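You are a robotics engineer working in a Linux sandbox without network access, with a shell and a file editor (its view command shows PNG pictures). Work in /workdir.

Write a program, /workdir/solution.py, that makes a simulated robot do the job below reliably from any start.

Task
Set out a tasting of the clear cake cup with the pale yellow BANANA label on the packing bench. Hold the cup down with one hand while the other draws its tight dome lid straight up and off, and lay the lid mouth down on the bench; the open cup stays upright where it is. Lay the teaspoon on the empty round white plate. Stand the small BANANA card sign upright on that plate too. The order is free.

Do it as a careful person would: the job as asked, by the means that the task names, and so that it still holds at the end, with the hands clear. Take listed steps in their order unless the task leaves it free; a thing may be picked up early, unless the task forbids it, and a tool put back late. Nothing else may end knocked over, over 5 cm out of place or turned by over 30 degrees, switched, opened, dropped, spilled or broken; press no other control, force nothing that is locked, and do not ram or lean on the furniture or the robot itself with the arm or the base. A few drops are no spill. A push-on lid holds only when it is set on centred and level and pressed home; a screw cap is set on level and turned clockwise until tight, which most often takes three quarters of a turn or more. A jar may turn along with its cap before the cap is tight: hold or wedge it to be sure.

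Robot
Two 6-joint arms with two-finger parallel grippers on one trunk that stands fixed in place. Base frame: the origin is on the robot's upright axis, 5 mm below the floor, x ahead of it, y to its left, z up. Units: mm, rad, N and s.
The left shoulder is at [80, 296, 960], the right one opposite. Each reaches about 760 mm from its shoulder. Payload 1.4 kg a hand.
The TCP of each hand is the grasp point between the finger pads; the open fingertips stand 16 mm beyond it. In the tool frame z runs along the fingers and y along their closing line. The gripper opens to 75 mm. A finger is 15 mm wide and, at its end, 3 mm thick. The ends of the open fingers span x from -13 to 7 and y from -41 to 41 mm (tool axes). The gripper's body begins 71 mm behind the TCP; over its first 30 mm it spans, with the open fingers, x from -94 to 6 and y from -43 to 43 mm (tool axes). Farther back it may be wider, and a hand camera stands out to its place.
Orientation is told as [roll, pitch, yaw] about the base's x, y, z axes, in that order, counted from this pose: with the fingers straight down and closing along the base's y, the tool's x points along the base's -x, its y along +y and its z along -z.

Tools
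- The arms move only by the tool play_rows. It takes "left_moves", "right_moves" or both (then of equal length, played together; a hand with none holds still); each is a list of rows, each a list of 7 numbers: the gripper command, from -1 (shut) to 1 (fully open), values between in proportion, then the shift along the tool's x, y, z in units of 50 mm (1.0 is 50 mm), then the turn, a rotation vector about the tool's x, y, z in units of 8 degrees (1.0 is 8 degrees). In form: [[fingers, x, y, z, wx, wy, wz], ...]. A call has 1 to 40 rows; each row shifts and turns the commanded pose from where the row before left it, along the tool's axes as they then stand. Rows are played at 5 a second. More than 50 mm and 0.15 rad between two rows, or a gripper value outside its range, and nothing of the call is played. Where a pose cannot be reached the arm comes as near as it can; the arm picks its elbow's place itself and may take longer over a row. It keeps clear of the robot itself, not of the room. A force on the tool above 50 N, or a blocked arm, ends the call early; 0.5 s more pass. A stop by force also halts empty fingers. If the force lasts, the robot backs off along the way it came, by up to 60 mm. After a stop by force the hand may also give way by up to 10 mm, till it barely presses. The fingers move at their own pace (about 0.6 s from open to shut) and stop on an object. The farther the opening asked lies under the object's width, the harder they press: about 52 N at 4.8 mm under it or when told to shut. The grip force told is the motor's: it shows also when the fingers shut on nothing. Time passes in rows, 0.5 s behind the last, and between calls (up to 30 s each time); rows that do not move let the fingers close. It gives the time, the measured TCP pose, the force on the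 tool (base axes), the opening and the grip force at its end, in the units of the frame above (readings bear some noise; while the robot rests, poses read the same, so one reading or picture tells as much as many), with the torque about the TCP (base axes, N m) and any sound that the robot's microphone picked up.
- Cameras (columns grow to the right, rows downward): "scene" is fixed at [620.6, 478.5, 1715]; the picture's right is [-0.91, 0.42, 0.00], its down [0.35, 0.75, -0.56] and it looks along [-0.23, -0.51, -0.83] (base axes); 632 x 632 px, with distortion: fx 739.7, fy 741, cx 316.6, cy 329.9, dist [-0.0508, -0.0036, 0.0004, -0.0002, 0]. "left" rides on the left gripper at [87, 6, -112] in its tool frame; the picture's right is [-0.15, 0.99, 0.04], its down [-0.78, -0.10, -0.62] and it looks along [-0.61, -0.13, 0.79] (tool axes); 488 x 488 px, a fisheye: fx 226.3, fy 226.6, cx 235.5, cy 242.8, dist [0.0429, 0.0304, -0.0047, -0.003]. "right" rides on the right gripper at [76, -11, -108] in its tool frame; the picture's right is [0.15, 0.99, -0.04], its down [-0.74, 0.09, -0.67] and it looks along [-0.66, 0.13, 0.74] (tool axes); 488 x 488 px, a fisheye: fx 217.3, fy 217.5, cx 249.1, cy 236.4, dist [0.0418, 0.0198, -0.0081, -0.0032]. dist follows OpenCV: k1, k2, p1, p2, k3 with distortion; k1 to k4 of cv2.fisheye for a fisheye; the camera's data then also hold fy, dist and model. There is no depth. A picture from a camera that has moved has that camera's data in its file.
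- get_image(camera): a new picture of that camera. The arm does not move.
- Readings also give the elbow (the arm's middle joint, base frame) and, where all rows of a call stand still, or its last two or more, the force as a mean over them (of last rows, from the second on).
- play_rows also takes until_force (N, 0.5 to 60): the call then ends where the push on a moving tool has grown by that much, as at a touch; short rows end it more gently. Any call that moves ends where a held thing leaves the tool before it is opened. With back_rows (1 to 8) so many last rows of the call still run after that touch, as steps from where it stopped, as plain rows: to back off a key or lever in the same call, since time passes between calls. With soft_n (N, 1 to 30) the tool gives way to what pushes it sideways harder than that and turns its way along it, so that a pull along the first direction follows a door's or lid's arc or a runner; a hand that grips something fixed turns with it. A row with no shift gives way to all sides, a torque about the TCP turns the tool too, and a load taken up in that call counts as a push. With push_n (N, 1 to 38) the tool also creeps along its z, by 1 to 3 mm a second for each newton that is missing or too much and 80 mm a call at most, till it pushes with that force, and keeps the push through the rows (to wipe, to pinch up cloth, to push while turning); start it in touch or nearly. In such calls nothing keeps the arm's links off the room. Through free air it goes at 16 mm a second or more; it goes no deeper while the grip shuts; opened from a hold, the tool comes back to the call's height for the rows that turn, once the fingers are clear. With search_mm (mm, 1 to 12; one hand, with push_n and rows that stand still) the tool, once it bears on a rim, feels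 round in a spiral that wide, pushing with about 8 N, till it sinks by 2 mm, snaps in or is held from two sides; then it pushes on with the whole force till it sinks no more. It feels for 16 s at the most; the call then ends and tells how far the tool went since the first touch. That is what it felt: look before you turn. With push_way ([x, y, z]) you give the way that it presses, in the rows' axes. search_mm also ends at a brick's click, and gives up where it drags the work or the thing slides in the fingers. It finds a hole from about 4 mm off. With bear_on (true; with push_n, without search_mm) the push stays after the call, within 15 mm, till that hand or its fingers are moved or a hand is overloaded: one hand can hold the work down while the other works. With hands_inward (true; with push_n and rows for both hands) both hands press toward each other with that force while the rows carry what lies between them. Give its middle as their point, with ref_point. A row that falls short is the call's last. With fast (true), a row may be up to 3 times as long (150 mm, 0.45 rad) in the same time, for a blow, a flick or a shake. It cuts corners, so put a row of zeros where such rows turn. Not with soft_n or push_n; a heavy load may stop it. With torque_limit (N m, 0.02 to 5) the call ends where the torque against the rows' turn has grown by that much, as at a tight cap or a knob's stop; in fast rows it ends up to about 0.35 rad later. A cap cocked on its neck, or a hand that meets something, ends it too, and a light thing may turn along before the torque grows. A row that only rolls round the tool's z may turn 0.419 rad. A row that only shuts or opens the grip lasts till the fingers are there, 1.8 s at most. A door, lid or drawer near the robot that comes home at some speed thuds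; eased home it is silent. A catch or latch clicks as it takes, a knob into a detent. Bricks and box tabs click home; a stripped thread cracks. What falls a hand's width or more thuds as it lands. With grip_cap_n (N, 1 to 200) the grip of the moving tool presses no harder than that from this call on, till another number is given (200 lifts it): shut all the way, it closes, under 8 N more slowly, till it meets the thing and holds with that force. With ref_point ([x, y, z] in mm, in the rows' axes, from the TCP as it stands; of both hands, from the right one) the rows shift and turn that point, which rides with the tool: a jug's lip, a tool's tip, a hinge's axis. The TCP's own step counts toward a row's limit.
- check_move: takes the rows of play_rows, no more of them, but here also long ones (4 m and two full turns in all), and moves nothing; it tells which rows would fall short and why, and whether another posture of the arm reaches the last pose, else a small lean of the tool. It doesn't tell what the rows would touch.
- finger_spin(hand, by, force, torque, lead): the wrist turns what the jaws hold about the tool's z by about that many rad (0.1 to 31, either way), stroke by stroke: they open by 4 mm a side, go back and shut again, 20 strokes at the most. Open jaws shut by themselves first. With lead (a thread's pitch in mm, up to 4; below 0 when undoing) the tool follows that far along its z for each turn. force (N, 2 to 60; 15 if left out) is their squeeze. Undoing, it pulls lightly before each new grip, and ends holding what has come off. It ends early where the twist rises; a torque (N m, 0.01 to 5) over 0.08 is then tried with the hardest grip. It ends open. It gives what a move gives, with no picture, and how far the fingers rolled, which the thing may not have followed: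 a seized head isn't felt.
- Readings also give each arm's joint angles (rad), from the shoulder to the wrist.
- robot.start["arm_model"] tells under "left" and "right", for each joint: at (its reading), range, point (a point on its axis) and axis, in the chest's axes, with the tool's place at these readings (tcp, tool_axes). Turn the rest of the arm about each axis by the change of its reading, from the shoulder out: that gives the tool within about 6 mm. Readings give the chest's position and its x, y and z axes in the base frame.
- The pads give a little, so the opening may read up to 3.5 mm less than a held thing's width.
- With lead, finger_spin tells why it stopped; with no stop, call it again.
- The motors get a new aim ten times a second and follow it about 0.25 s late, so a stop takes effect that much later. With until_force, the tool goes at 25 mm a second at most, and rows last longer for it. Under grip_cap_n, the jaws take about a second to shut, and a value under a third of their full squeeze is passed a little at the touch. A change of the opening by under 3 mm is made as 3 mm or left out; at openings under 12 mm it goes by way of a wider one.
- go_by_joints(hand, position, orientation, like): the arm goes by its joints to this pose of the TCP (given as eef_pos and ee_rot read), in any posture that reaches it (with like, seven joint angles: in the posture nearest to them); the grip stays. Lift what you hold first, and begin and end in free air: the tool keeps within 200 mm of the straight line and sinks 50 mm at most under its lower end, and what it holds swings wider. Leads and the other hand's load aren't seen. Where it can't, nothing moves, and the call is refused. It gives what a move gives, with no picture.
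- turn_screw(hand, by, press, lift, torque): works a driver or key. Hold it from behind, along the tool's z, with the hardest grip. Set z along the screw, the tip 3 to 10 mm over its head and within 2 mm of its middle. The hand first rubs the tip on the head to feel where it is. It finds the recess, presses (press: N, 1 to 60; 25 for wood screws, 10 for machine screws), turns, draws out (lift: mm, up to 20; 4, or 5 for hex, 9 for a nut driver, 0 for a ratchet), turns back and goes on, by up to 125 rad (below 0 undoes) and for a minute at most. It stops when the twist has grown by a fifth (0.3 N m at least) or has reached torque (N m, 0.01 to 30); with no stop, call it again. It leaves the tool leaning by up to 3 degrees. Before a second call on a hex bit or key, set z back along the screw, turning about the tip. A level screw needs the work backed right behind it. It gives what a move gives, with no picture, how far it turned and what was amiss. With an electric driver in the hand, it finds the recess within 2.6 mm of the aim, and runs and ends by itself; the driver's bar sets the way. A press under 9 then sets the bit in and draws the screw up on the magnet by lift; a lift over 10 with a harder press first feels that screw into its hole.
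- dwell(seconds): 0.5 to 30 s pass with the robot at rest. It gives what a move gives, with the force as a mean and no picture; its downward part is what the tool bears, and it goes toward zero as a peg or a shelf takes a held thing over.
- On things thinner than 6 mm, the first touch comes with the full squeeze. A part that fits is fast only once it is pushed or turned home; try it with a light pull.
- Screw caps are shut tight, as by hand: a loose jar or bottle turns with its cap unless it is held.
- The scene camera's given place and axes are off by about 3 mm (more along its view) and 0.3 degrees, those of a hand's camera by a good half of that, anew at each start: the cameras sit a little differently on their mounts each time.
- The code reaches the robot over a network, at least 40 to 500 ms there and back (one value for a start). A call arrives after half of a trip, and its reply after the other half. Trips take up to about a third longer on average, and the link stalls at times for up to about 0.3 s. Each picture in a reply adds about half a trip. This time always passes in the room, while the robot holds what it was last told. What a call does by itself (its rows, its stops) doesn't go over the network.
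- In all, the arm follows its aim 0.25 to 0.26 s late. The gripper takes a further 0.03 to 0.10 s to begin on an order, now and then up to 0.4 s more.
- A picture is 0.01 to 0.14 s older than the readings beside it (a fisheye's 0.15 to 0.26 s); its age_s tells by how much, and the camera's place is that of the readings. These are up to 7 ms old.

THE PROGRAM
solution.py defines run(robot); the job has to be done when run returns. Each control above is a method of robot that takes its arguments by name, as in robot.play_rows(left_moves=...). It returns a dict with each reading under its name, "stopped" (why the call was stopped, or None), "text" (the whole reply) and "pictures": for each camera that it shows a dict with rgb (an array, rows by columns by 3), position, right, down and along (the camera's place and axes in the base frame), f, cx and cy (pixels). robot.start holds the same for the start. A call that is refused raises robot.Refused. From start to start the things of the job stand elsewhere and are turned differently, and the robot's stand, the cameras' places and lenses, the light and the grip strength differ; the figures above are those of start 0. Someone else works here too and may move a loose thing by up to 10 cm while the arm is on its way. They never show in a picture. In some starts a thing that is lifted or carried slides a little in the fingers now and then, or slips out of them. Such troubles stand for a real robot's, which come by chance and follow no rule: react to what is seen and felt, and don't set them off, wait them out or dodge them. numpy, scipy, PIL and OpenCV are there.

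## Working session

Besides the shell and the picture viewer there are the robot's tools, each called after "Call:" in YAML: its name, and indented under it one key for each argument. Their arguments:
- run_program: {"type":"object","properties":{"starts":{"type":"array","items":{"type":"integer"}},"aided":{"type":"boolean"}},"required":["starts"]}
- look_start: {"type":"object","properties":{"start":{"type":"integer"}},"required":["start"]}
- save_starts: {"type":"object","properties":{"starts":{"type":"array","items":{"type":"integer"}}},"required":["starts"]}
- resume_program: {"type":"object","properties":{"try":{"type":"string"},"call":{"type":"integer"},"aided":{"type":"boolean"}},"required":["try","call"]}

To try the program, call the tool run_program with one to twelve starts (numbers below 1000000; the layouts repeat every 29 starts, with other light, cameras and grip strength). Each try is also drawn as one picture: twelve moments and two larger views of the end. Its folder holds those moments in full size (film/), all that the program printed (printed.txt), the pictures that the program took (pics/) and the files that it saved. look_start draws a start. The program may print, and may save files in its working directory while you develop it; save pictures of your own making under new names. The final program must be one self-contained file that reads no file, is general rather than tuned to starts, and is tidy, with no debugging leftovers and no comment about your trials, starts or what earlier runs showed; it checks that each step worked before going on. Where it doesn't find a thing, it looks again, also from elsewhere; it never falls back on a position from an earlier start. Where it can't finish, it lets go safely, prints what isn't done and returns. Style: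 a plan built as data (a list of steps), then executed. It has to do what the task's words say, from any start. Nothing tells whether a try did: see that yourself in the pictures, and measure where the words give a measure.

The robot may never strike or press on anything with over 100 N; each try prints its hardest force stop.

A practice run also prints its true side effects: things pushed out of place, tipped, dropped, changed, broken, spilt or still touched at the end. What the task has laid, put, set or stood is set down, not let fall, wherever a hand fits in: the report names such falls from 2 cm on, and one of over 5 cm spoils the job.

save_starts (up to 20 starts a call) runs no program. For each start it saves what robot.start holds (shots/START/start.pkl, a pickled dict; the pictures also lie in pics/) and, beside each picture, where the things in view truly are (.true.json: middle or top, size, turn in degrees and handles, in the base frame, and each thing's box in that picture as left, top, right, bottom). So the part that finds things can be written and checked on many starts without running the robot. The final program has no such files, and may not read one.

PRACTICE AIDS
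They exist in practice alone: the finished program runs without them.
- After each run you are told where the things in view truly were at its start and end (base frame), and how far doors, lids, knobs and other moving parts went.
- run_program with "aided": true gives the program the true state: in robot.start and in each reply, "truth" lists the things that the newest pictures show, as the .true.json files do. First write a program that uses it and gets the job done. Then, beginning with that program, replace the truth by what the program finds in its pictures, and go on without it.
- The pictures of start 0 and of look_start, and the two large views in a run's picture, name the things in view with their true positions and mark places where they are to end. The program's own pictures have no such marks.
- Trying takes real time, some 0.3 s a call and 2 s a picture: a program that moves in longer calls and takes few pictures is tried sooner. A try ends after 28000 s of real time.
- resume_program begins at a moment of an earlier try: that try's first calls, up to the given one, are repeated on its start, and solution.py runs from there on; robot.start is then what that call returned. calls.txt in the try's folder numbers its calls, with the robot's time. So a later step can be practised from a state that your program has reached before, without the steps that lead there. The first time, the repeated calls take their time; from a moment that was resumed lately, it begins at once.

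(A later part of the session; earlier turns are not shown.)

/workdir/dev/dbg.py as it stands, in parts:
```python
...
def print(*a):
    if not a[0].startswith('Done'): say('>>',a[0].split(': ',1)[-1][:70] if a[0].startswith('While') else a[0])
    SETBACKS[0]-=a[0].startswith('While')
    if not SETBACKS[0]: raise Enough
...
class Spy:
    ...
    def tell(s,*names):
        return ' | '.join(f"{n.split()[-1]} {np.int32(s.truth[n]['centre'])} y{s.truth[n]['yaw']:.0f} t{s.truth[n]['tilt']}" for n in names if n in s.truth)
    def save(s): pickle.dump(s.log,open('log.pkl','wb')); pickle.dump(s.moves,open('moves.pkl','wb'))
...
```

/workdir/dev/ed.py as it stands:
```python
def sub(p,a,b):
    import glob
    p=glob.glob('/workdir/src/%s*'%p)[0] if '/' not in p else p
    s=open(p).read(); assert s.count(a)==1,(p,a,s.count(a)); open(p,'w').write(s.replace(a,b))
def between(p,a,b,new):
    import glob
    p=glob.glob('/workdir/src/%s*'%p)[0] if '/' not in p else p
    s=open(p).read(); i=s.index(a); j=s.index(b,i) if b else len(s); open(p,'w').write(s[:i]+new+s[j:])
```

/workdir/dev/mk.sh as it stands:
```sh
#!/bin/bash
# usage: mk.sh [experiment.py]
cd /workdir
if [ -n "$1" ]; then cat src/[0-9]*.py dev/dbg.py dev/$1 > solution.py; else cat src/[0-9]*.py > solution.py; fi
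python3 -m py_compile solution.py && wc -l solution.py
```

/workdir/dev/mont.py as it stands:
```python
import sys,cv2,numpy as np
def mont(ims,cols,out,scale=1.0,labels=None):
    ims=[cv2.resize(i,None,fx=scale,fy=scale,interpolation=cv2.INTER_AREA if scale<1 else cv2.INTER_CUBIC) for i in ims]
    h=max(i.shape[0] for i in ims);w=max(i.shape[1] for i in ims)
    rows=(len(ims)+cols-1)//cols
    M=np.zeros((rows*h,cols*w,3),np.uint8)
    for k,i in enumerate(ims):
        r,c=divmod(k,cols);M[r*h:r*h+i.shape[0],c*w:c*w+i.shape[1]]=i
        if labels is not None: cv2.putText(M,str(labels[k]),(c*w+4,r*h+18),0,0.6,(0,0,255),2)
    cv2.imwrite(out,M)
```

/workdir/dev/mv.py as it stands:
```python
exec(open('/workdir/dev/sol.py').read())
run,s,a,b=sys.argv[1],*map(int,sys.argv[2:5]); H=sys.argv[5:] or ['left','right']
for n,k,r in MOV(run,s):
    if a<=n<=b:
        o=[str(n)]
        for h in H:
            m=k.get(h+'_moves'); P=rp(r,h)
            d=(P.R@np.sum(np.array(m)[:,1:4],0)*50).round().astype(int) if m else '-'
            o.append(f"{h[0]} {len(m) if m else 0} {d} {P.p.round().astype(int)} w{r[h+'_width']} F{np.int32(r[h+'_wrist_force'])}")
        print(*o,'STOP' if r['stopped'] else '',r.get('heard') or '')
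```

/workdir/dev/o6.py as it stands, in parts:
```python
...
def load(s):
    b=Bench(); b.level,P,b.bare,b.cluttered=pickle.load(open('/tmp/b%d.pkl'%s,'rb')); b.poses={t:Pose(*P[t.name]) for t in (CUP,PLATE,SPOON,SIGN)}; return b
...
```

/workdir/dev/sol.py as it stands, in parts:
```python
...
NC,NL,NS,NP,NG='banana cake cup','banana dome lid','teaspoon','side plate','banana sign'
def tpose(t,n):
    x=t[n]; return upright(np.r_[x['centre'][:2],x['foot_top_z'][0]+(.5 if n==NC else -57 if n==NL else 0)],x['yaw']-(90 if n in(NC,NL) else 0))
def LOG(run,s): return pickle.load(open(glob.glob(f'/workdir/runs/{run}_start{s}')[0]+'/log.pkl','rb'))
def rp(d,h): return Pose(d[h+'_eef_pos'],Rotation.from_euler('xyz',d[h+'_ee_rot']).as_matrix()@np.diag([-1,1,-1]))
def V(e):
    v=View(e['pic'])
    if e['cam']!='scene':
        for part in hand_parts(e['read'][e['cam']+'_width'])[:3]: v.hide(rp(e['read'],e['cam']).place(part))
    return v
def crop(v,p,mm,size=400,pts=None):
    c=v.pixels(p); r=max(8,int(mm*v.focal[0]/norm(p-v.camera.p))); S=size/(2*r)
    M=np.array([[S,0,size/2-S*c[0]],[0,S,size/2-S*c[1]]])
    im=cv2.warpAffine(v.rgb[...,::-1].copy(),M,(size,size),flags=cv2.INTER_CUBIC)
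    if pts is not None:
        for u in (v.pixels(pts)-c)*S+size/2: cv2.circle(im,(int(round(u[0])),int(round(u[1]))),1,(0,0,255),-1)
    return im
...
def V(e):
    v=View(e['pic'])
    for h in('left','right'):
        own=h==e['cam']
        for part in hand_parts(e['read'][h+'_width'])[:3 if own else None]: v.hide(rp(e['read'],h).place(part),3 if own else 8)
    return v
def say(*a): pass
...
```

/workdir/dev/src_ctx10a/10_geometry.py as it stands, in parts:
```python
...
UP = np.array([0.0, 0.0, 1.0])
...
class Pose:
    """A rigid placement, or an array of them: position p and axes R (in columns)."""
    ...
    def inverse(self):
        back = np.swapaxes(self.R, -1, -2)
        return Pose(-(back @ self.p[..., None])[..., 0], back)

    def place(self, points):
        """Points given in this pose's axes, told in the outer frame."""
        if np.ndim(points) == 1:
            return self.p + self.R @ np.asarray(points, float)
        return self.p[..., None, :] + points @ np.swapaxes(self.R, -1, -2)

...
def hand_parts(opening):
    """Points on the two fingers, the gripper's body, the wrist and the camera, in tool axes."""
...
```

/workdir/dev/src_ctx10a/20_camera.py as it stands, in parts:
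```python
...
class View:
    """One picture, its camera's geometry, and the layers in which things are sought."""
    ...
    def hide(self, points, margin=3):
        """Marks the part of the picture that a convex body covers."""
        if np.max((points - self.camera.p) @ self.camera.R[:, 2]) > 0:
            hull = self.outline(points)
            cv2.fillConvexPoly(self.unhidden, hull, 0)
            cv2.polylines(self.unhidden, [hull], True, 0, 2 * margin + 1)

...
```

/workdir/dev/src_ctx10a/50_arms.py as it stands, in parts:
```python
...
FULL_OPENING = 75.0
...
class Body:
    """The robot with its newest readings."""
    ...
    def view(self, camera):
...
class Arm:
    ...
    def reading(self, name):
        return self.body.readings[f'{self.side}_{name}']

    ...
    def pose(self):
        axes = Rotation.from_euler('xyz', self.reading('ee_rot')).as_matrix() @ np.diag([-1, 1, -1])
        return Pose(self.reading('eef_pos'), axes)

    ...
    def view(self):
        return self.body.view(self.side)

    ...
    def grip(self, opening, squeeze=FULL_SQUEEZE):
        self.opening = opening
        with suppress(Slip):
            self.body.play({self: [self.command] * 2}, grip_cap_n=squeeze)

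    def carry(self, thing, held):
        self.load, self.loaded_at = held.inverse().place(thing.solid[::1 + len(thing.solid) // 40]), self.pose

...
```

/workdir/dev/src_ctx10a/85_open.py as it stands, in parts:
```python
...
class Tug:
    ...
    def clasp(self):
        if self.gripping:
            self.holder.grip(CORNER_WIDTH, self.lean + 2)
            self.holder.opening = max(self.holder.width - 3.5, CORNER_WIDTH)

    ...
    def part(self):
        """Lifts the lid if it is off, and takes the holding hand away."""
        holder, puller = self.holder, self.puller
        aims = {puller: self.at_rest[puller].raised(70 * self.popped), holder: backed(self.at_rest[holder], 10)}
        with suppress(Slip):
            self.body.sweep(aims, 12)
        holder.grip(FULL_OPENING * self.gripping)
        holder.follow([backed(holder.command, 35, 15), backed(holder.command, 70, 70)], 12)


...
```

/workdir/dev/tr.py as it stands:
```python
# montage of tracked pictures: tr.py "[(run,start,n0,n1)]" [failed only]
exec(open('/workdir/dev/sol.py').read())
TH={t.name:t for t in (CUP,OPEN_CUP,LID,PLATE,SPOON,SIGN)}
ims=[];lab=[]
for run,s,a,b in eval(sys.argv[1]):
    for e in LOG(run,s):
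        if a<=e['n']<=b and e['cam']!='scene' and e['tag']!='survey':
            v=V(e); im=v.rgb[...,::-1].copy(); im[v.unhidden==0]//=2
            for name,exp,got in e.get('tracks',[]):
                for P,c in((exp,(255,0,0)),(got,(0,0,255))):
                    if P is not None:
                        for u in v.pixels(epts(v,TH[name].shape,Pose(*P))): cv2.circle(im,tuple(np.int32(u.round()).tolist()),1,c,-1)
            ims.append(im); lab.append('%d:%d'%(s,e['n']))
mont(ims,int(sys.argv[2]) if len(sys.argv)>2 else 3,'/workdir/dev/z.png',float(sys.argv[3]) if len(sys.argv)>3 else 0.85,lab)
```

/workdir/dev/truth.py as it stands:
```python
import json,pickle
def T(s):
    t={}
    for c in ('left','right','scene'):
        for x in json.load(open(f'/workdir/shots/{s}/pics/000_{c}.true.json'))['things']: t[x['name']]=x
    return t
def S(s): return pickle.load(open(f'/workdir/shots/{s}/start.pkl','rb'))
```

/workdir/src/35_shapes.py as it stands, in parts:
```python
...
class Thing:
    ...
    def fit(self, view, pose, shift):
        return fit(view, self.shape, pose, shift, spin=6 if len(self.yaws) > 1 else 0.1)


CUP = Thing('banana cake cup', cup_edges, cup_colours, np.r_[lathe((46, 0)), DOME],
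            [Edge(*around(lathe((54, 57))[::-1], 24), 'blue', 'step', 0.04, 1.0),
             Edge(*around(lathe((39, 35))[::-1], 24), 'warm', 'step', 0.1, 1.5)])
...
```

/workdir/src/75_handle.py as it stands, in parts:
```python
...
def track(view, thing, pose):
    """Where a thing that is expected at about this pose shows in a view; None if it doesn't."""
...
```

```bash
cd /workdir && cat > /tmp/e.py <<'EOF'
exec(open('/workdir/dev/ed.py').read())
sub('50','''    def carry(self''','''    def open_wide(self):
        """A small change of the opening may be left out; it is then ordered anew, by way of a feeble grip."""
        self.grip(FULL_OPENING)
        for _ in range(5):
            if self.reading('grip_force') > 1:
                self.grip(0, 1)
                self.grip(FULL_OPENING, 1)

    def carry(self''')
sub('85','''        holder.grip(FULL_OPENING * self.gripping)
''','''        if self.gripping:
            holder.open_wide()
''')
EOF
python3 /tmp/e.py; python3 dev/tr.py "[('059',209,55,96)]" 4 0.8; grep survey runs/059_start209/dbg.txt; ls runs/058_start209/pics/*.png | xargs -n1 basename | tr '\n' ' '
```

```text
survey 11 plate -4,1 z-7; cup 10,1 y0; spoon 4,-1 y-2; sign -5,0 y0
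survey 58 plate -5,1 z-7; cup 10,1 y0; spoon -6,0 y0; sign -4,0 y0
survey 73 plate -5,1 z-7; cup 8,1 y0; spoon -6,1 y0; sign -4,0 y0
survey 87 plate -4,1 z-7; cup -4,4 y0; spoon -7,1 y2; sign -5,0 y0
survey 166 plate -5,1 z-7; cup -5,3; lid 20,6; spoon -6,1 y1; sign -4,0 y0
survey 205 plate -4,1 z-7; cup -5,3; lid 18,4; spoon -6,0 y-1; sign -3,1 y0
000_left.png 000_right.png 000_scene.png 006_scene.png 008_left.png 012_right.png 017_right.png 019_right.png 041_right.png 050_right.png 065_scene.png 067_left.png 071_right.png 076_right.png 080_right.png 083_left.png 087_left.png 100_right.png 111_right.png 182_scene.png 184_left.png 187_right.png 192_scene.png 194_left.png 197_right.png 202_scene.png 204_left.png 207_right.png 212_scene.png 214_left.png 217_right.png 222_scene.png 224_left.png 227_right.png 232_scene.png 234_left.png 237_right.png 242_scene.png 244_left.png 247_right.png 252_scene.png 254_left.png 257_right.png 262_scene.png 264_left.png 267_right.png 279_right.png 291_right.png 293_right.png 306_scene.png 308_left.png 311_right.png 
```

View /workdir/dev/z.png

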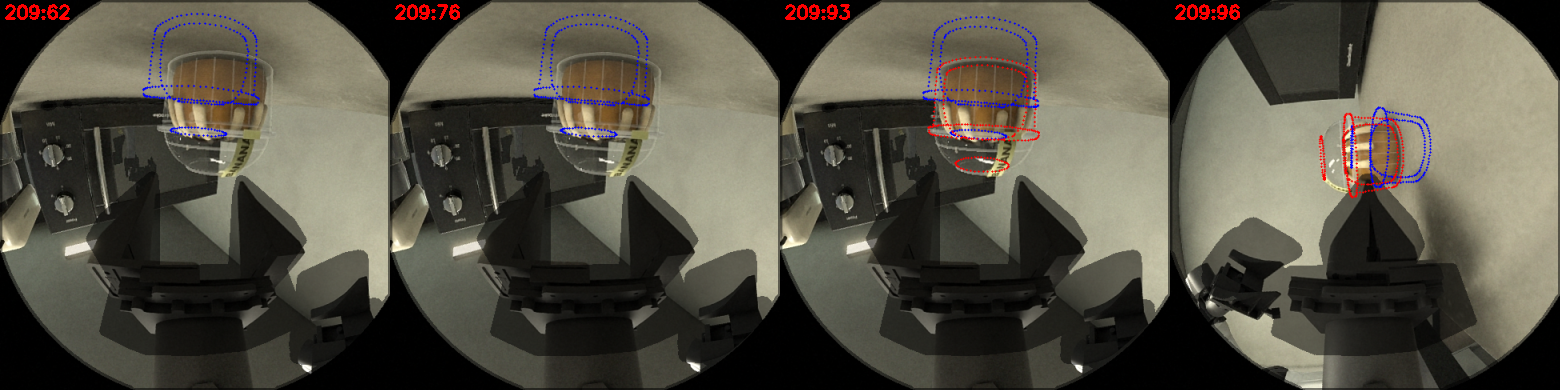

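```bash
cd /workdir && ls runs/058_start209/film; sed -n 58,160p runs/058_start209/calls.txt | awk '{printf "%s:%s%s ", $1,$2,($4=="get_image"?"*":"")}'; python3 - <<'EOF'
exec(open('/workdir/dev/sol.py').read())
d='/workdir/runs/058_start209/pics/'
N='076_right 080_right 083_left 087_left 100_right 111_right 182_scene 184_left'.split()
mont([cv2.resize(cv2.imread(d+n+'.png'),(488,488)) for n in N],4,'/workdir/dev/z.png',0.8,N)
EOF
```

```text
00_0s.png
01_47s.png
02_69s.png
03_105s.png
04_130s.png
05_161s.png
06_200s.png
07_229s.png
08_264s.png
09_319s.png
10_354s.png
11_420s.png
58:94.5 59:95.7 60:95.8* 61:97.1 62:105.0 63:105.8 64:105.9* 65:110.8 66:111.6 67:111.7* 68:114.4 69:115.2 70:115.3* 71:117.0 72:117.8 73:117.9* 74:119.5 75:120.3 76:123.2 77:124.2 78:125.4 79:126.8 80:127.8 81:128.6 82:129.4 83:130.2 84:130.2* 85:131.8 86:132.6 87:133.4 88:134.2 89:135.0 90:135.8 91:136.6 92:137.4 93:138.2 94:138.3* 95:139.6 96:140.6 97:141.6 98:142.4 99:143.2 100:145.0 101:146.0 102:147.0 103:148.0 104:149.0 105:150.0 106:151.0 107:152.0 108:153.0 109:154.0 110:155.0 111:156.0 112:157.0 113:158.0 114:159.0 115:160.0 116:161.1 117:162.1 118:163.1 119:164.1 120:165.1 121:166.1 122:167.1 123:168.1 124:169.1 125:170.1 126:171.1 127:172.1 128:173.1 129:174.1 130:175.1 131:176.1 132:177.1 133:178.1 134:179.1 135:180.1 136:181.1 137:182.1 138:183.2 139:184.2 140:185.2 141:186.2 142:187.2 143:188.2 144:189.1 145:190.2 146:191.1 147:192.3 148:195.3 149:196.3 150:198.7 151:199.9 152:202.1 153:203.3 154:205.5 155:207.7 156:211.9 157:212.0* 158:213.9 159:214.0* 160:215.9 
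```

View /workdir/dev/z.png

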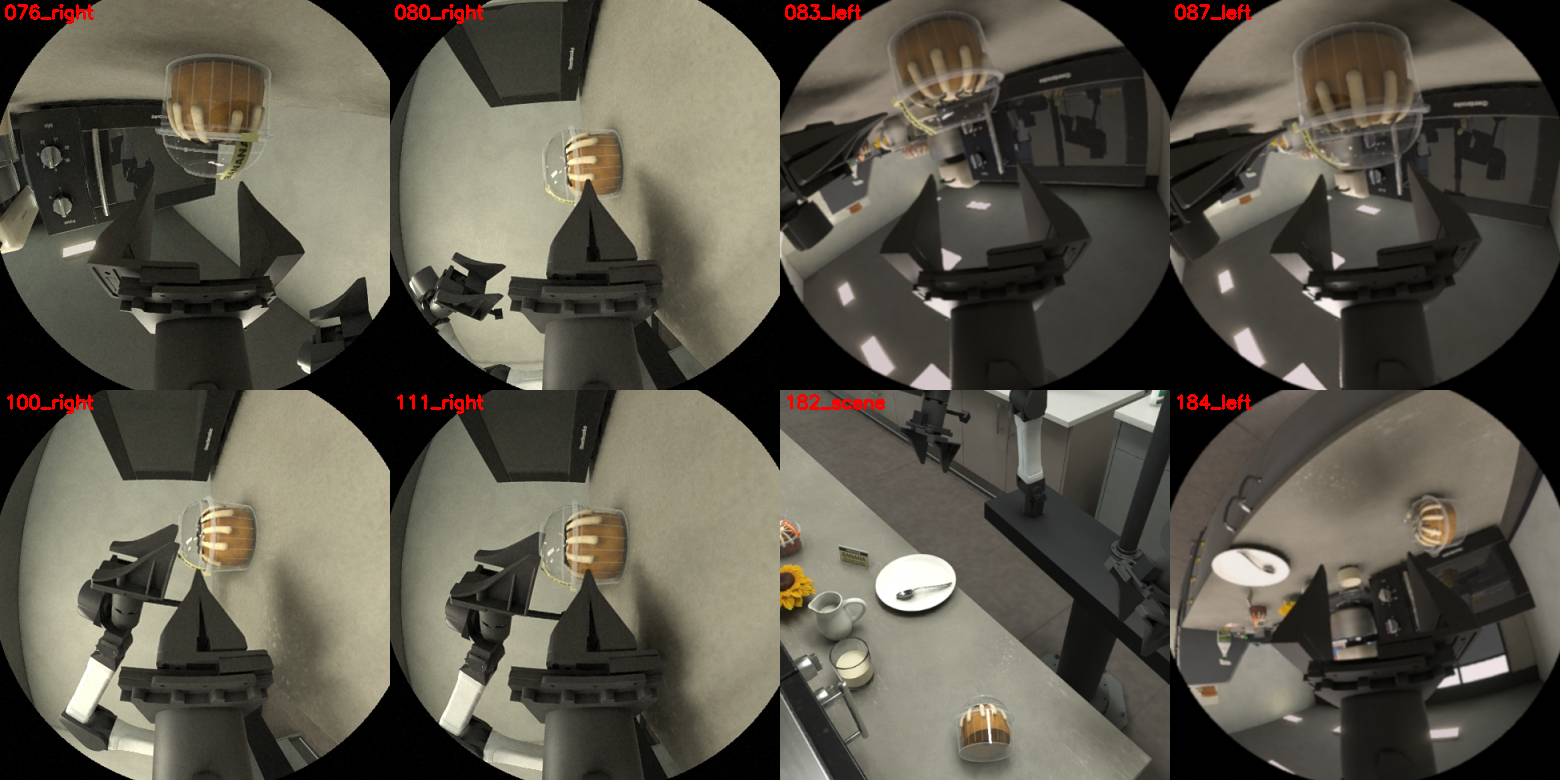

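```bash
cd /workdir && cat > dev/p5.py <<'EOF'

def run(robot):
    spy=Spy(robot); body=Body(spy)
    for c in('scene','right'): body.view(c)
    say(spy.tell(NC),[(a.pose.p.round(),np.degrees(a.reading('joint angles')).round(),a.width) for a in body.arms]); spy.save()
EOF
cat > dev/v5.py <<'EOF'
exec(open('/workdir/dev/sol.py').read())
ims=[]; D=sorted(glob.glob('/workdir/runs/*'))[-int(sys.argv[1]):]
for k in (0,1):
  for d in D:
    e=pickle.load(open(d+'/log.pkl','rb'))[k]
    if k: print(open(d+'/dbg.txt').read().strip())
    ims.append(crop(V(e),tpose(e['truth'],NC).p+50*UP,110,380))
mont(ims,len(D),'/workdir/dev/z.png')
EOF
bash dev/mk.sh p5.py
```

```text
1701 solution.py
```

Call:
resume_program:
  try: "058_start209"
  call: 99
  aided: true

```text
start 209: the program ran to its end; ended at 144 s after 2 calls; force stops 0; side effects: cup banana/cap is still touched; picture: runs/061_start209/film.png
truly, at the start (base frame, mm): banana cake cup middle [592.0, 240.0, 934.0], turned -69.0 degrees; teaspoon middle [525.0, 67.0, 913.0], turned -30.0 degrees; side plate middle [549.0, -160.0, 916.0], turned 89.0 degrees; banana sign middle [641.0, -328.0, 931.0], turned 128.0 degrees; small banana cake middle [592.0, 240.0, 940.0], turned -41.0 degrees; banana dome lid middle [592.0, 240.0, 981.0], turned -69.0 degrees; cream jug middle [747.0, -124.0, 956.0], turned 164.0 degrees; right bench cupboard door middle [529.0, -414.0, 516.0], turned to 0.0 degrees (shut 0.0, open 108.0); carrot cake cup middle [785.0, -490.0, 934.0], turned -132.0 degrees; small carrot cake middle [785.0, -490.0, 940.0], turned 155.0 degrees; bud pot middle [831.0, -279.0, 932.0], turned 97.0 degrees; spare silk sunflower middle [834.0, -278.0, 957.0], turned 97.0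 degrees; left bench cupboard door middle [461.0, 148.0, 516.0], turned to 0.0 degrees (shut 0.0, open 108.0); carrot dome lid middle [785.0, -490.0, 981.0], turned -132.0 degrees
truly, at the end (base frame, mm): banana cake cup middle [599.0, 244.0, 935.0], turned -69.0 degrees; teaspoon middle [543.0, -126.0, 923.0], turned -15.0 degrees; side plate middle [549.0, -160.0, 916.0], turned 89.0 degrees; banana sign middle [641.0, -328.0, 931.0], turned 128.0 degrees; banana dome lid middle [598.0, 244.0, 981.0], turned -69.0 degrees; small banana cake middle [599.0, 244.0, 941.0], turned -41.0 degrees; microwave door middle [842.0, 318.0, 1047.0], turned to 0.0 degrees (shut 0.0, open 100.0); glass of glaze middle [771.0, 8.0, 949.0], turned 88.0 degrees; microwave timer dial middle [843.0, 86.0, 1003.0], turned to 0.0 degrees (shut 0.0, open 300.0); microwave power dial middle [843.0, 86.0, 1100.0], turned to 180.0 degrees (shut 0.0, open 180.0); cream jug middle [747.0, -124.0, 956.0], turned 164.0 degrees; microwave turntable middle [1008.0, 329.0, 955.0], turned to 0.0 degrees (shut 0.0, open 90.0)
truly, parts that move: right bench cupboard door turns from 0 (shut) to 108 (open) degrees: 0 at the start, 0 to 0 on the way, 0 at the end; left bench cupboard door turns from 0 (shut) to 108 (open) degrees: 0 at the start, 0 to 0 on the way, 0 at the end; microwave power dial turns from 0 (shut) to 180 (open) degrees: 180 at the start, 180 to 180 on the way, 180 at the end; microwave timer dial turns from 0 (shut) to 300 (open) degrees: 0 at the start, 0 to 0 on the way, 0 at the end; microwave door turns from 0 (shut) to 100 (open) degrees: 0 at the start, 0 to 0 on the way, 0 at the end; microwave turntable turns from 0 (shut) to 90 (open) degrees: 0 at the start, 0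 to 0 on the way, 0 at the end
```

Call:
resume_program:
  try: "058_start209"
  call: 112
  aided: true

```text
start 209: the program ran to its end; ended at 157 s after 2 calls; force stops 0; side effects: cup banana/cap is still touched; picture: runs/062_start209/film.png
truly, at the start (base frame, mm): banana cake cup middle [592.0, 240.0, 934.0], turned -69.0 degrees; teaspoon middle [525.0, 67.0, 913.0], turned -30.0 degrees; side plate middle [549.0, -160.0, 916.0], turned 89.0 degrees; banana sign middle [641.0, -328.0, 931.0], turned 128.0 degrees; small banana cake middle [592.0, 240.0, 940.0], turned -41.0 degrees; banana dome lid middle [592.0, 240.0, 981.0], turned -69.0 degrees; cream jug middle [747.0, -124.0, 956.0], turned 164.0 degrees; right bench cupboard door middle [529.0, -414.0, 516.0], turned to 0.0 degrees (shut 0.0, open 108.0); carrot cake cup middle [785.0, -490.0, 934.0], turned -132.0 degrees; small carrot cake middle [785.0, -490.0, 940.0], turned 155.0 degrees; bud pot middle [831.0, -279.0, 932.0], turned 97.0 degrees; spare silk sunflower middle [834.0, -278.0, 957.0], turned 97.0 degrees; left bench cupboard door middle [461.0, 148.0, 516.0], turned to 0.0 degrees (shut 0.0, open 108.0); carrot dome lid middle [785.0, -490.0, 981.0], turned -132.0 degrees
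truly, at the end (base frame, mm): banana cake cup middle [599.0, 244.0, 935.0], turned -69.0 degrees; teaspoon middle [543.0, -126.0, 923.0], turned -15.0 degrees; side plate middle [549.0, -160.0, 916.0], turned 89.0 degrees; banana sign middle [641.0, -328.0, 931.0], turned 128.0 degrees; banana dome lid middle [599.0, 243.0, 982.0], turned -69.0 degrees; small banana cake middle [600.0, 244.0, 941.0], turned -42.0 degrees; microwave door middle [842.0, 318.0, 1047.0], turned to 0.0 degrees (shut 0.0, open 100.0); glass of glaze middle [771.0, 8.0, 949.0], turned 88.0 degrees; microwave timer dial middle [843.0, 86.0, 1003.0], turned to 0.0 degrees (shut 0.0, open 300.0); microwave power dial middle [843.0, 86.0, 1100.0], turned to 180.0 degrees (shut 0.0, open 180.0); cream jug middle [747.0, -124.0, 956.0], turned 164.0 degrees
truly, parts that move: right bench cupboard door turns from 0 (shut) to 108 (open) degrees: 0 at the start, 0 to 0 on the way, 0 at the end; left bench cupboard door turns from 0 (shut) to 108 (open) degrees: 0 at the start, 0 to 0 on the way, 0 at the end; microwave door turns from 0 (shut) to 100 (open) degrees: 0 at the start, 0 to 0 on the way, 0 at the end; microwave timer dial turns from 0 (shut) to 300 (open) degrees: 0 at the start, 0 to 0 on the way, 0 at the end; microwave power dial turns from 0 (shut) to 180 (open) degrees: 180 at the start, 180 to 180 on the way, 180 at the end
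```

Call:
resume_program:
  try: "058_start209"
  call: 128
  aided: true

```text
start 209: the program ran to its end; ended at 173 s after 2 calls; force stops 0; side effects: cup banana/cap is still touched; picture: runs/063_start209/film.png
truly, at the start (base frame, mm): banana cake cup middle [592.0, 240.0, 934.0], turned -69.0 degrees; teaspoon middle [525.0, 67.0, 913.0], turned -30.0 degrees; side plate middle [549.0, -160.0, 916.0], turned 89.0 degrees; banana sign middle [641.0, -328.0, 931.0], turned 128.0 degrees; small banana cake middle [592.0, 240.0, 940.0], turned -41.0 degrees; banana dome lid middle [592.0, 240.0, 981.0], turned -69.0 degrees; cream jug middle [747.0, -124.0, 956.0], turned 164.0 degrees; right bench cupboard door middle [529.0, -414.0, 516.0], turned to 0.0 degrees (shut 0.0, open 108.0); carrot cake cup middle [785.0, -490.0, 934.0], turned -132.0 degrees; small carrot cake middle [785.0, -490.0, 940.0], turned 155.0 degrees; bud pot middle [831.0, -279.0, 932.0], turned 97.0 degrees; spare silk sunflower middle [834.0, -278.0, 957.0], turned 97.0 degrees; left bench cupboard door middle [461.0, 148.0, 516.0], turned to 0.0 degrees (shut 0.0, open 108.0); carrot dome lid middle [785.0, -490.0, 981.0], turned -132.0 degrees
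truly, at the end (base frame, mm): banana cake cup middle [600.0, 244.0, 936.0], turned -70.0 degrees; teaspoon middle [543.0, -126.0, 923.0], turned -15.0 degrees; side plate middle [549.0, -160.0, 916.0], turned 89.0 degrees; banana sign middle [641.0, -328.0, 931.0], turned 128.0 degrees; banana dome lid middle [599.0, 243.0, 982.0], turned -70.0 degrees; small banana cake middle [600.0, 244.0, 942.0], turned -42.0 degrees; microwave door middle [842.0, 318.0, 1047.0], turned to 0.0 degrees (shut 0.0, open 100.0); glass of glaze middle [771.0, 8.0, 949.0], turned 88.0 degrees; microwave timer dial middle [843.0, 86.0, 1003.0], turned to 0.0 degrees (shut 0.0, open 300.0); microwave power dial middle [843.0, 86.0, 1100.0], turned to 180.0 degrees (shut 0.0, open 180.0); cream jug middle [747.0, -124.0, 956.0], turned 164.0 degrees
truly, parts that move: right bench cupboard door turns from 0 (shut) to 108 (open) degrees: 0 at the start, 0 to 0 on the way, 0 at the end; left bench cupboard door turns from 0 (shut) to 108 (open) degrees: 0 at the start, 0 to 0 on the way, 0 at the end; microwave door turns from 0 (shut) to 100 (open) degrees: 0 at the start, 0 to 0 on the way, 0 at the end; microwave timer dial turns from 0 (shut) to 300 (open) degrees: 0 at the start, 0 to 0 on the way, 0 at the end; microwave power dial turns from 0 (shut) to 180 (open) degrees: 180 at the start, 180 to 180 on the way, 180 at the end; microwave turntable turns from 0 (shut) to 90 (open) degrees: 0 at the start, 0 to 0 on the way, 0 at the end
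```

Call:
resume_program:
  try: "058_start209"
  call: 146
  aided: true

```text
start 209: the program ran to its end; ended at 192 s after 2 calls; force stops 0; side effects: cup banana/cap is still touched; picture: runs/064_start209/film.png
truly, at the start (base frame, mm): banana cake cup middle [592.0, 240.0, 934.0], turned -69.0 degrees; teaspoon middle [525.0, 67.0, 913.0], turned -30.0 degrees; side plate middle [549.0, -160.0, 916.0], turned 89.0 degrees; banana sign middle [641.0, -328.0, 931.0], turned 128.0 degrees; small banana cake middle [592.0, 240.0, 940.0], turned -41.0 degrees; banana dome lid middle [592.0, 240.0, 981.0], turned -69.0 degrees; cream jug middle [747.0, -124.0, 956.0], turned 164.0 degrees; right bench cupboard door middle [529.0, -414.0, 516.0], turned to 0.0 degrees (shut 0.0, open 108.0); carrot cake cup middle [785.0, -490.0, 934.0], turned -132.0 degrees; small carrot cake middle [785.0, -490.0, 940.0], turned 155.0 degrees; bud pot middle [831.0, -279.0, 932.0], turned 97.0 degrees; spare silk sunflower middle [834.0, -278.0, 957.0], turned 97.0 degrees; left bench cupboard door middle [461.0, 148.0, 516.0], turned to 0.0 degrees (shut 0.0, open 108.0); carrot dome lid middle [785.0, -490.0, 981.0], turned -132.0 degrees
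truly, at the end (base frame, mm): banana cake cup middle [603.0, 244.0, 948.0], turned -70.0 degrees; teaspoon middle [543.0, -126.0, 923.0], turned -15.0 degrees; side plate middle [549.0, -160.0, 916.0], turned 89.0 degrees; banana sign middle [641.0, -328.0, 931.0], turned 128.0 degrees; banana dome lid middle [602.0, 241.0, 995.0], turned -70.0 degrees; small banana cake middle [603.0, 244.0, 954.0], turned -42.0 degrees; microwave door middle [842.0, 318.0, 1047.0], turned to 0.0 degrees (shut 0.0, open 100.0); glass of glaze middle [771.0, 8.0, 949.0], turned 88.0 degrees; microwave timer dial middle [843.0, 86.0, 1003.0], turned to 0.0 degrees (shut 0.0, open 300.0); microwave power dial middle [843.0, 86.0, 1100.0], turned to 180.0 degrees (shut 0.0, open 180.0); cream jug middle [747.0, -124.0, 956.0], turned 164.0 degrees; microwave turntable middle [1008.0, 329.0, 955.0], turned to 0.0 degrees (shut 0.0, open 90.0)
truly, parts that move: right bench cupboard door turns from 0 (shut) to 108 (open) degrees: 0 at the start, 0 to 0 on the way, 0 at the end; left bench cupboard door turns from 0 (shut) to 108 (open) degrees: 0 at the start, 0 to 0 on the way, 0 at the end; microwave door turns from 0 (shut) to 100 (open) degrees: 0 at the start, 0 to 0 on the way, 0 at the end; microwave timer dial turns from 0 (shut) to 300 (open) degrees: 0 at the start, 0 to 0 on the way, 0 at the end; microwave power dial turns from 0 (shut) to 180 (open) degrees: 180 at the start, 180 to 180 on the way, 180 at the end; microwave turntable turns from 0 (shut) to 90 (open) degrees: 0 at the start, 0 to 0 on the way, 0 at the end
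```

```bash
cd /workdir && python3 dev/v5.py 4; python3 dev/mv.py 059 209 112 137
```

```text
cup [599 244 935] y-69 t1 [(array([592., 251., 998.]), array([ -5.,  21.,   0., 101.,  -6.,  51., -12.]), 54.2), (array([549., 186., 988.]), array([ 45.,  54.,   0.,  83., -48.,  76., -95.]), 0.0)]
cup [599 244 935] y-69 t1 [(array([591., 248., 998.]), array([ -5.,  21.,   0., 101.,  -6.,  50., -12.]), 54.2), (array([549., 186., 986.]), array([ 45.,  54.,   0.,  83., -48.,  76., -95.]), 0.0)]
cup [600 244 936] y-70 t2 [(array([ 590.,  245., 1000.]), array([ -5.,  21.,   0., 100.,  -6.,  50., -13.]), 54.2), (array([548., 187., 984.]), array([ 45.,  54.,   0.,  83., -49.,  76., -95.]), 0.0)]
cup [603 244 948] y-70 t4 [(array([ 591.,  241., 1012.]), array([ -4.,  20.,   0., 100.,  -5.,  50., -13.]), 54.2), (array([549., 187., 991.]), array([ 45.,  55.,   0.,  83., -51.,  76., -95.]), 0.0)]
112 l 0 - [589 248 998] w54.3 F[0 0 2] r 4 [ -9 -10  28] [522 143 988] w0.0 F[ 4  4 -1]  
113 l 0 - [589 248 998] w54.3 F[0 0 2] r 2 [-1  0 17] [ 521  142 1004] w0.0 F[ 2  2 -1]  
114 l 0 - [589 248 998] w54.3 F[0 0 1] r 1 [0 0 3] [ 521  142 1009] w0.0 F[ 1  1 -2]  
116 l 0 - [589 248 998] w54.3 F[0 0 1] r 4 [ 20  21 -28] [539 159 996] w0.0 F[-3 -4  1]  
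117 l 0 - [589 248 998] w54.3 F[0 0 1] r 2 [  1   3 -13] [541 162 983] w0.0 F[-3 -3  0]  
118 l 0 - [589 248 998] w54.3 F[-1  0  2] r 1 [ 0  1 -2] [541 163 981] w0.0 F[-3 -2  1]  
120 l 0 - [589 248 998] w54.3 F[ 0 -1  2] r 3 [ 6 20 -3] [548 182 980] w0.0 F[-4 -6  2]  
121 l 0 - [589 248 998] w54.3 F[0 0 2] r 1 [ 0  1 -2] [547 183 978] w0.0 F[-3 -3  1]  
122 l 6 [ -9 -15  -5] [588 244 997] w54.3 F[1 0 1] r 6 [-1  1  1] [547 184 978] w0.0 F[-3 -4  1]  
123 l 2 [0 0 0] [588 244 997] w54.3 F[0 1 2] r 2 [0 0 0] [547 184 978] w0.0 F[-3 -4  1]  
124 l 2 [-1 -3  2] [588 244 997] w54.3 F[-1  0  1] r 2 [ 0  0 -3] [547 184 978] w0.0 F[-3 -4  1]  
125 l 2 [-1 -3  2] [588 244 997] w54.3 F[2 2 2] r 2 [ 0  0 -3] [547 184 978] w0.0 F[-4 -5  0]  
126 l 2 [-1 -3  2] [587 243 997] w54.3 F[0 2 0] r 2 [ 0  0 -3] [547 184 978] w0.0 F[-3 -5  2]  
127 l 2 [-1 -3  2] [587 243 997] w54.3 F[3 2 1] r 2 [ 0  0 -3] [547 184 977] w0.0 F[-4 -6  2]  
128 l 2 [-1 -3  2] [587 243 997] w54.3 F[0 3 0] r 2 [ 0  0 -3] [547 184 978] w0.0 F[-1 -3  1]  
129 l 2 [-1 -3  2] [587 243 997] w54.3 F[2 3 0] r 2 [ 0  0 -3] [547 184 977] w0.0 F[-6 -7  3]  
130 l 2 [-1 -3  2] [587 243 998] w54.3 F[ 1  3 -1] r 2 [ 0  0 -3] [547 184 977] w0.0 F[-5 -5  3]  
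131 l 2 [-1 -3  2] [587 242 998] w54.3 F[ 0  4 -2] r 2 [ 0  0 -3] [547 184 977] w0.0 F[-4 -4  4]  
132 l 2 [-1 -3  2] [587 242 997] w54.3 F[4 4 0] r 2 [ 0  0 -3] [547 184 977] w0.0 F[-3 -5  3]  
133 l 2 [-1 -3  2] [587 242 998] w54.3 F[ 6  5 -2] r 2 [ 0  0 -3] [548 184 977] w0.0 F[-4 -4  3]  
134 l 2 [-1 -3  2] [587 242 998] w54.3 F[ 5  5 -1] r 2 [ 0  0 -3] [548 184 977] w0.0 F[-1 -3  1]  
135 l 2 [-1 -3  2] [587 241 998] w54.3 F[ 5  6 -2] r 2 [ 0  0 -3] [548 184 976] w0.0 F[-4 -6  3]  
136 l 2 [-1 -3  2] [ 571  203 1010] w54.3 F[3 0 0] r 2 [ 0  0 -3] [547 185 964] w0.0 F[-3 -5  4]  pop
137 l 12 [19 50 45] [ 583  245 1044] w54.3 F[-2 -1 -2] r 12 [  0 -14  33] [544 178 968] w0.0 F[5 5 0]  
```

View /workdir/dev/z.png

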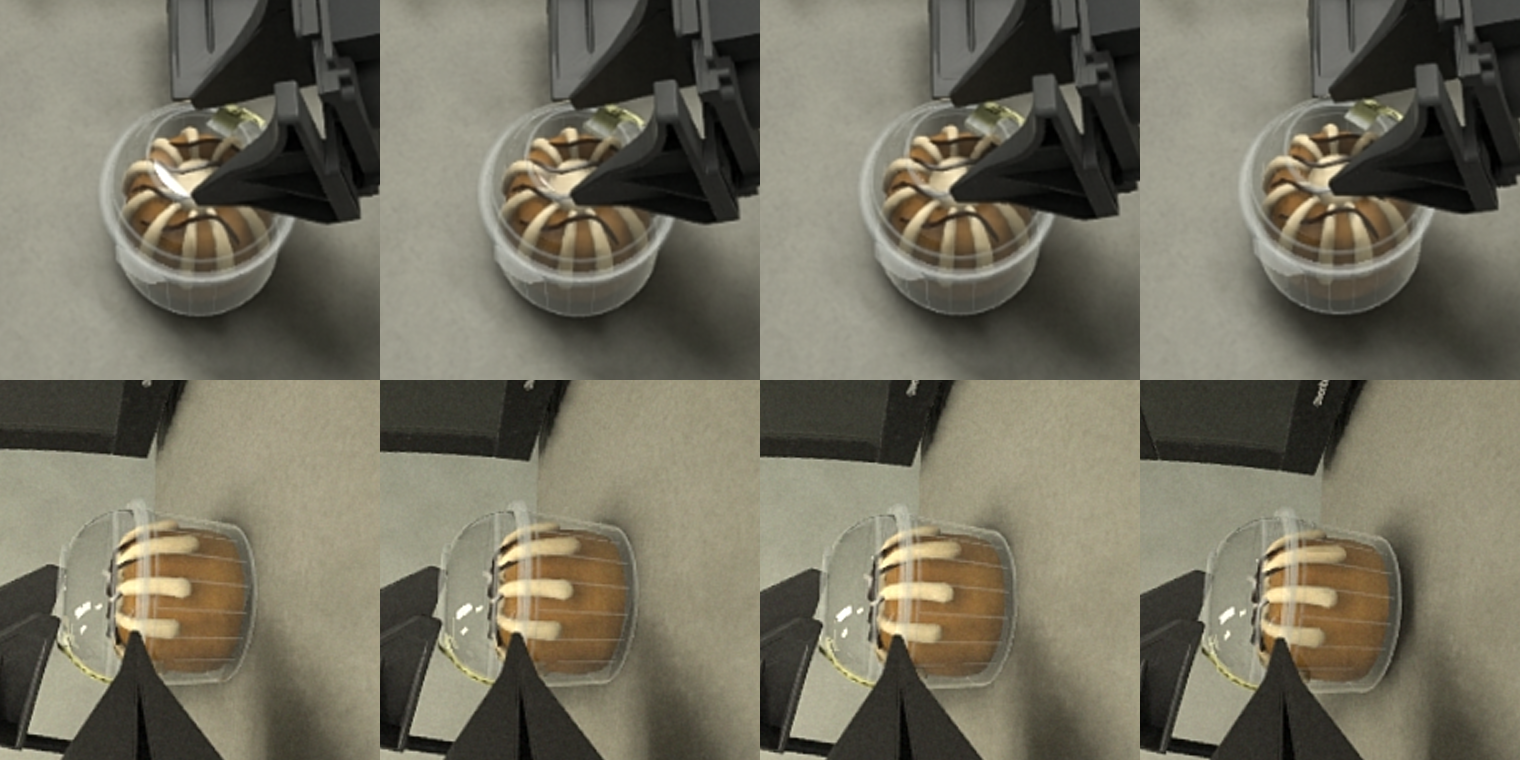

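```bash
cd /workdir && cat runs/058_start209/pics/111_right.json | tr -d ' \n' | cut -c1-600; echo; cat > dev/q8.py <<'EOF'
exec(open('/workdir/dev/sol.py').read())
L=LOG('059',209)
for e in L:
    if 96<=e['n']<=120 and e['cam']=='right':
        exp,got=[Pose(*x) for x in e['tracks'][0][1:]]; v=V(e); print(e['n'],rp(e['read'],'right').p,v.camera.p,'exp',exp.p,'got',got.p,np.degrees(got.R[:2,2]),CUP.fit(v,got,3).quality); last=e
        cam=rp(e['read'],'right').inverse()@v.camera
        if e['n']==96: P=got
for n in('080','100','111'):
    d='/workdir/runs/058_start209/pics/'+n+'_right'; j=json.load(open(d+'.json')); j['rgb']=cv2.imread(d+'.png')[...,::-1]; v=View(j); H=v.camera@cam.inverse()
    for part in hand_parts(0)[:3]: v.hide(H.place(part))
    P=track(v,CUP,P); print(n,H.p,P.p,np.degrees(P.R[:2,2]),CUP.fit(v,P,3).quality,'tip in cup',P.inverse().place(H.place((-3,0,16))))
EOF
python3 dev/q8.py; sed -n 60,203p src/10_geometry.py
```

```text
{"position":[553.1,25.3,993.3],"right":[0.1031,-0.1401,-0.9847],"down":[-0.9925,-0.0796,-0.0926],"along":[-0.0654,0.9869,-0.1473],"f":215.6,"cx":255.4,"cy":234.1,"fy":215.8,"dist":[0.0531,0.0349,-0.0051,-0.002],"model":"fisheye","age_s":0.183}

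96 [529.5 151.7 980.2] [539.   12.7 998.3] exp [587.8 244.1 898.7] got [580.2 242.2 937.1] [-5.1 -3. ] 0.32953634897786577
115 [ 520.7  142.3 1008.7] [ 537.7    3.8 1021.1] exp [580.2 242.2 937.1] got [585.4 238.6 940.3] [-5.8 -2.6] 0.5272473680041365
119 [540.7 163.3 980.7] [554.8  24.3 993.3] exp [585.4 238.6 940.3] got [580.6 240.5 935.3] [-5.1 -1. ] 0.3155462109695189
080 [546.1 148.9 982.1] [580.9 240.7 935.4] [-5.6 -2.7] 0.3189338527883864 tip in cup [52.  58.5 51.8]
100 [ 521.1  142.2 1007.8] [582.4 239.5 938.6] [-5.8 -1.5] 0.4223977200618806 tip in cup [76.3 53.9 76.8]
111 [537.9 163.8 977.3] [583.1 243.  934.2] [-5.9  0. ] 0.3235074514682635 tip in cup [57.7 44.5 46.7]
    def __init__(self, p=(0, 0, 0), R=np.eye(3)):
        shape = np.broadcast_shapes(np.shape(p)[:-1], np.shape(R)[:-2])
        self.p = np.broadcast_to(p, shape + (3,)).astype(float)
        self.R = np.broadcast_to(R, shape + (3, 3)).astype(float)

    def __matmul__(self, other):
        return Pose(self.p + (self.R @ other.p[..., None])[..., 0], self.R @ other.R)

    def __getitem__(self, index):
        return Pose(self.p[index], self.R[index])

    def inverse(self):
        back = np.swapaxes(self.R, -1, -2)
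        return Pose(-(back @ self.p[..., None])[..., 0], back)

    def place(self, points):
        """Points given in this pose's axes, told in the outer frame."""
        if np.ndim(points) == 1:
            return self.p + self.R @ np.asarray(points, float)
        return self.p[..., None, :] + points @ np.swapaxes(self.R, -1, -2)

    def shifted(self, v):
        return Pose(self.p + v, self.R)

    def raised(self, mm):
        return self.shifted(UP * mm)

    def toward(self, other, share):
        swing = to_rotvec(self.R.T @ other.R)
        return Pose(self.p + share * (other.p - self.p), self.R @ from_rotvec(share * swing))

    def gap(self, other):
        """Distance (mm) and angle (degrees) to another pose."""
        return norm(other.p - self.p), np.degrees(norm(to_rotvec(self.R.T @ other.R)))

    @property
    def yaw(self):
        return azimuth(self.R[..., 0])

    @property
    def tilt(self):
        return np.degrees(np.arccos(np.clip(self.R[..., 2, 2], -1, 1)))


def upright(p, yaw=0.0):
    return Pose(p, turn('z', yaw))


# ---------------------------------------------------------------- the arms' kinematics

SHOULDER = {'left': np.array([60.0, 300.0, 960.0]), 'right': np.array([60.0, -300.0, 960.0])}
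SHOULDER_OUT, UPPER_ARM, FOREARM, WRIST_LINK = 20.0, 264.0, 252.2, 73.9
FOREARM_KINK = 13.76
WRIST_TO_TCP = np.array([44.0, 0.0, 166.3])
LEVEL_AHEAD = np.array([[0.0, 0.0, 1.0], [0.0, 1.0, 0.0], [-1.0, 0.0, 0.0]])
# Joints, in degrees and alike for both arms: swing, shoulder, elbow bend, wrist pitch, yaw, roll.
JOINT_MIN = np.array([-120.0, -60.0, 8.0, -87.0, -86.0, -117.0])
JOINT_MAX = np.array([120.0, 117.0, 155.0, 87.0, 86.0, 117.0])
JOINT_STIFFNESS = np.array([80.0, 80.0, 80.0, 12.0, 12.0, 12.0]) * 1e3  # N mm / rad


def pointing(toward, down, roll=0.0):
    """Tool axes with the fingers toward an azimuth and below level; roll 0 has the camera underneath."""
    return turn('z', toward) @ turn('y', down) @ turn('x', roll) @ LEVEL_AHEAD


def tool_pose(side, joints):
    swing, shoulder, bend, pitch, yaw, roll = np.moveaxis(np.asarray(joints, float), -1, 0)
    slopes = shoulder - 90, shoulder - 90 + bend, shoulder - 90 + bend + FOREARM_KINK + pitch
    links = list(zip((UPPER_ARM, FOREARM, WRIST_LINK), np.radians(slopes)))
    out = SHOULDER_OUT + sum(length * np.cos(a) for length, a in links)
    drop = sum(length * np.sin(a) for length, a in links)
    axes = turn('y', slopes[2]) @ turn('z', yaw) @ turn('x', roll) @ LEVEL_AHEAD
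    return upright(SHOULDER[side], swing) @ Pose(vector(out, 0, -drop), axes) @ Pose(WRIST_TO_TCP)


def joints_for(side, pose):
    """Joint angles for tool poses; beyond the arm's length the elbow's bend comes out negative."""
    wrist = pose.p - pose.R @ WRIST_TO_TCP - SHOULDER[side]
    swing = azimuth(wrist)
    m = turn('z', -swing) @ pose.R @ LEVEL_AHEAD.T
    slope = np.arctan2(-m[..., 2, 0], m[..., 0, 0])
    yaw = np.arcsin(np.clip(m[..., 1, 0], -1, 1))
    roll = np.arctan2(-m[..., 1, 2], m[..., 1, 1])
    out = norm(wrist[..., :2]) - SHOULDER_OUT - WRIST_LINK * np.cos(slope)
    rise = wrist[..., 2] + WRIST_LINK * np.sin(slope)
    span = np.hypot(out, rise)
    bend = np.arccos(np.clip((span ** 2 - UPPER_ARM ** 2 - FOREARM ** 2) / (2 * UPPER_ARM * FOREARM), -1, 1))
    upper = -np.arctan2(rise, out) - np.arctan2(FOREARM * np.sin(bend), UPPER_ARM + FOREARM * np.cos(bend))
    upper, bend, slope, yaw, roll = np.degrees([upper, bend, slope, yaw, roll])
    beyond = np.maximum(span - UPPER_ARM - FOREARM, 0)
    return np.stack([swing, upper + 90, bend - beyond, slope - upper - bend - FOREARM_KINK, yaw, roll], -1)


def slack(side, pose):
    """Degrees to spare at the tightest joint; negative where the pose is out of reach."""
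    joints = joints_for(side, pose)
    return np.minimum(joints - JOINT_MIN, JOINT_MAX - joints).min(-1)


def within_limits(joints):
    straight = max(JOINT_MIN[2] - max(joints[2], 0), 0)
    return np.clip(joints - straight * np.array([0, 0.5, 0, 0.5, 0, 0]), JOINT_MIN, JOINT_MAX)


def jacobian(side, joints):
    """The TCP's shift (mm) and turn (rad) for a radian of each joint, in columns."""
    here, nudged = tool_pose(side, joints), tool_pose(side, joints + np.degrees(1e-4) * np.eye(6))
    return np.c_[nudged.p - here.p, to_rotvec(nudged.R @ here.R.T)].T / 1e-4


def reachable(side, pose):
    """A pose within the joints' limits that keeps to this one's place rather than to its axes."""
    if slack(side, pose) >= 0:
        return pose
    joints = within_limits(joints_for(side, pose))
    for _ in range(4):
        slopes = np.radians(jacobian(side, joints)[:3]) * (1, 1, joints[2] > JOINT_MIN[2], 0, 0, 0)
        miss = pose.p - tool_pose(side, joints).p
        joints = within_limits(joints + np.linalg.solve(slopes.T @ slopes + 0.25 * np.eye(6), slopes.T @ miss))
    return tool_pose(side, joints)


def straining(side, pose, force, moment=(0, 0, 0)):
    """The aim with which the soft joints, at rest in a pose, exert this force and moment at the TCP."""
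    joints = joints_for(side, pose)
    twist = np.degrees(np.r_[force, moment] @ jacobian(side, joints) / JOINT_STIFFNESS)
    return tool_pose(side, within_limits(joints + twist))


def hand_parts(opening):
    """Points on the two fingers, the gripper's body, the wrist and the camera, in tool axes."""
    sections = (16, -13, 3), (-2, -25, 11), (-20, -42, 19), (-38, -85, 27), (-55, -88, 28)
    finger = np.array([(x, opening / 2 + y, z) for z, back, thickness in sections
                       for x in np.linspace(back, 7, 2 + (7 - back) // 25) for y in (0, thickness)])
    body = vector(*combinations((-94, -44, 6), (-43, 0, 43), (-71, -101)))
    around, back = combinations(np.arange(0, 360, 45), (-135, -175))
    wrist = vector(-44, 0, back) + 33 * heading(around)
    camera = vector(*combinations((70, 98), (-20, 20), (-126, -102)))
    return [finger, finger * (1, -1, 1), body, wrist, camera]


def hand_points(opening):
    return np.concatenate(hand_parts(opening))
```

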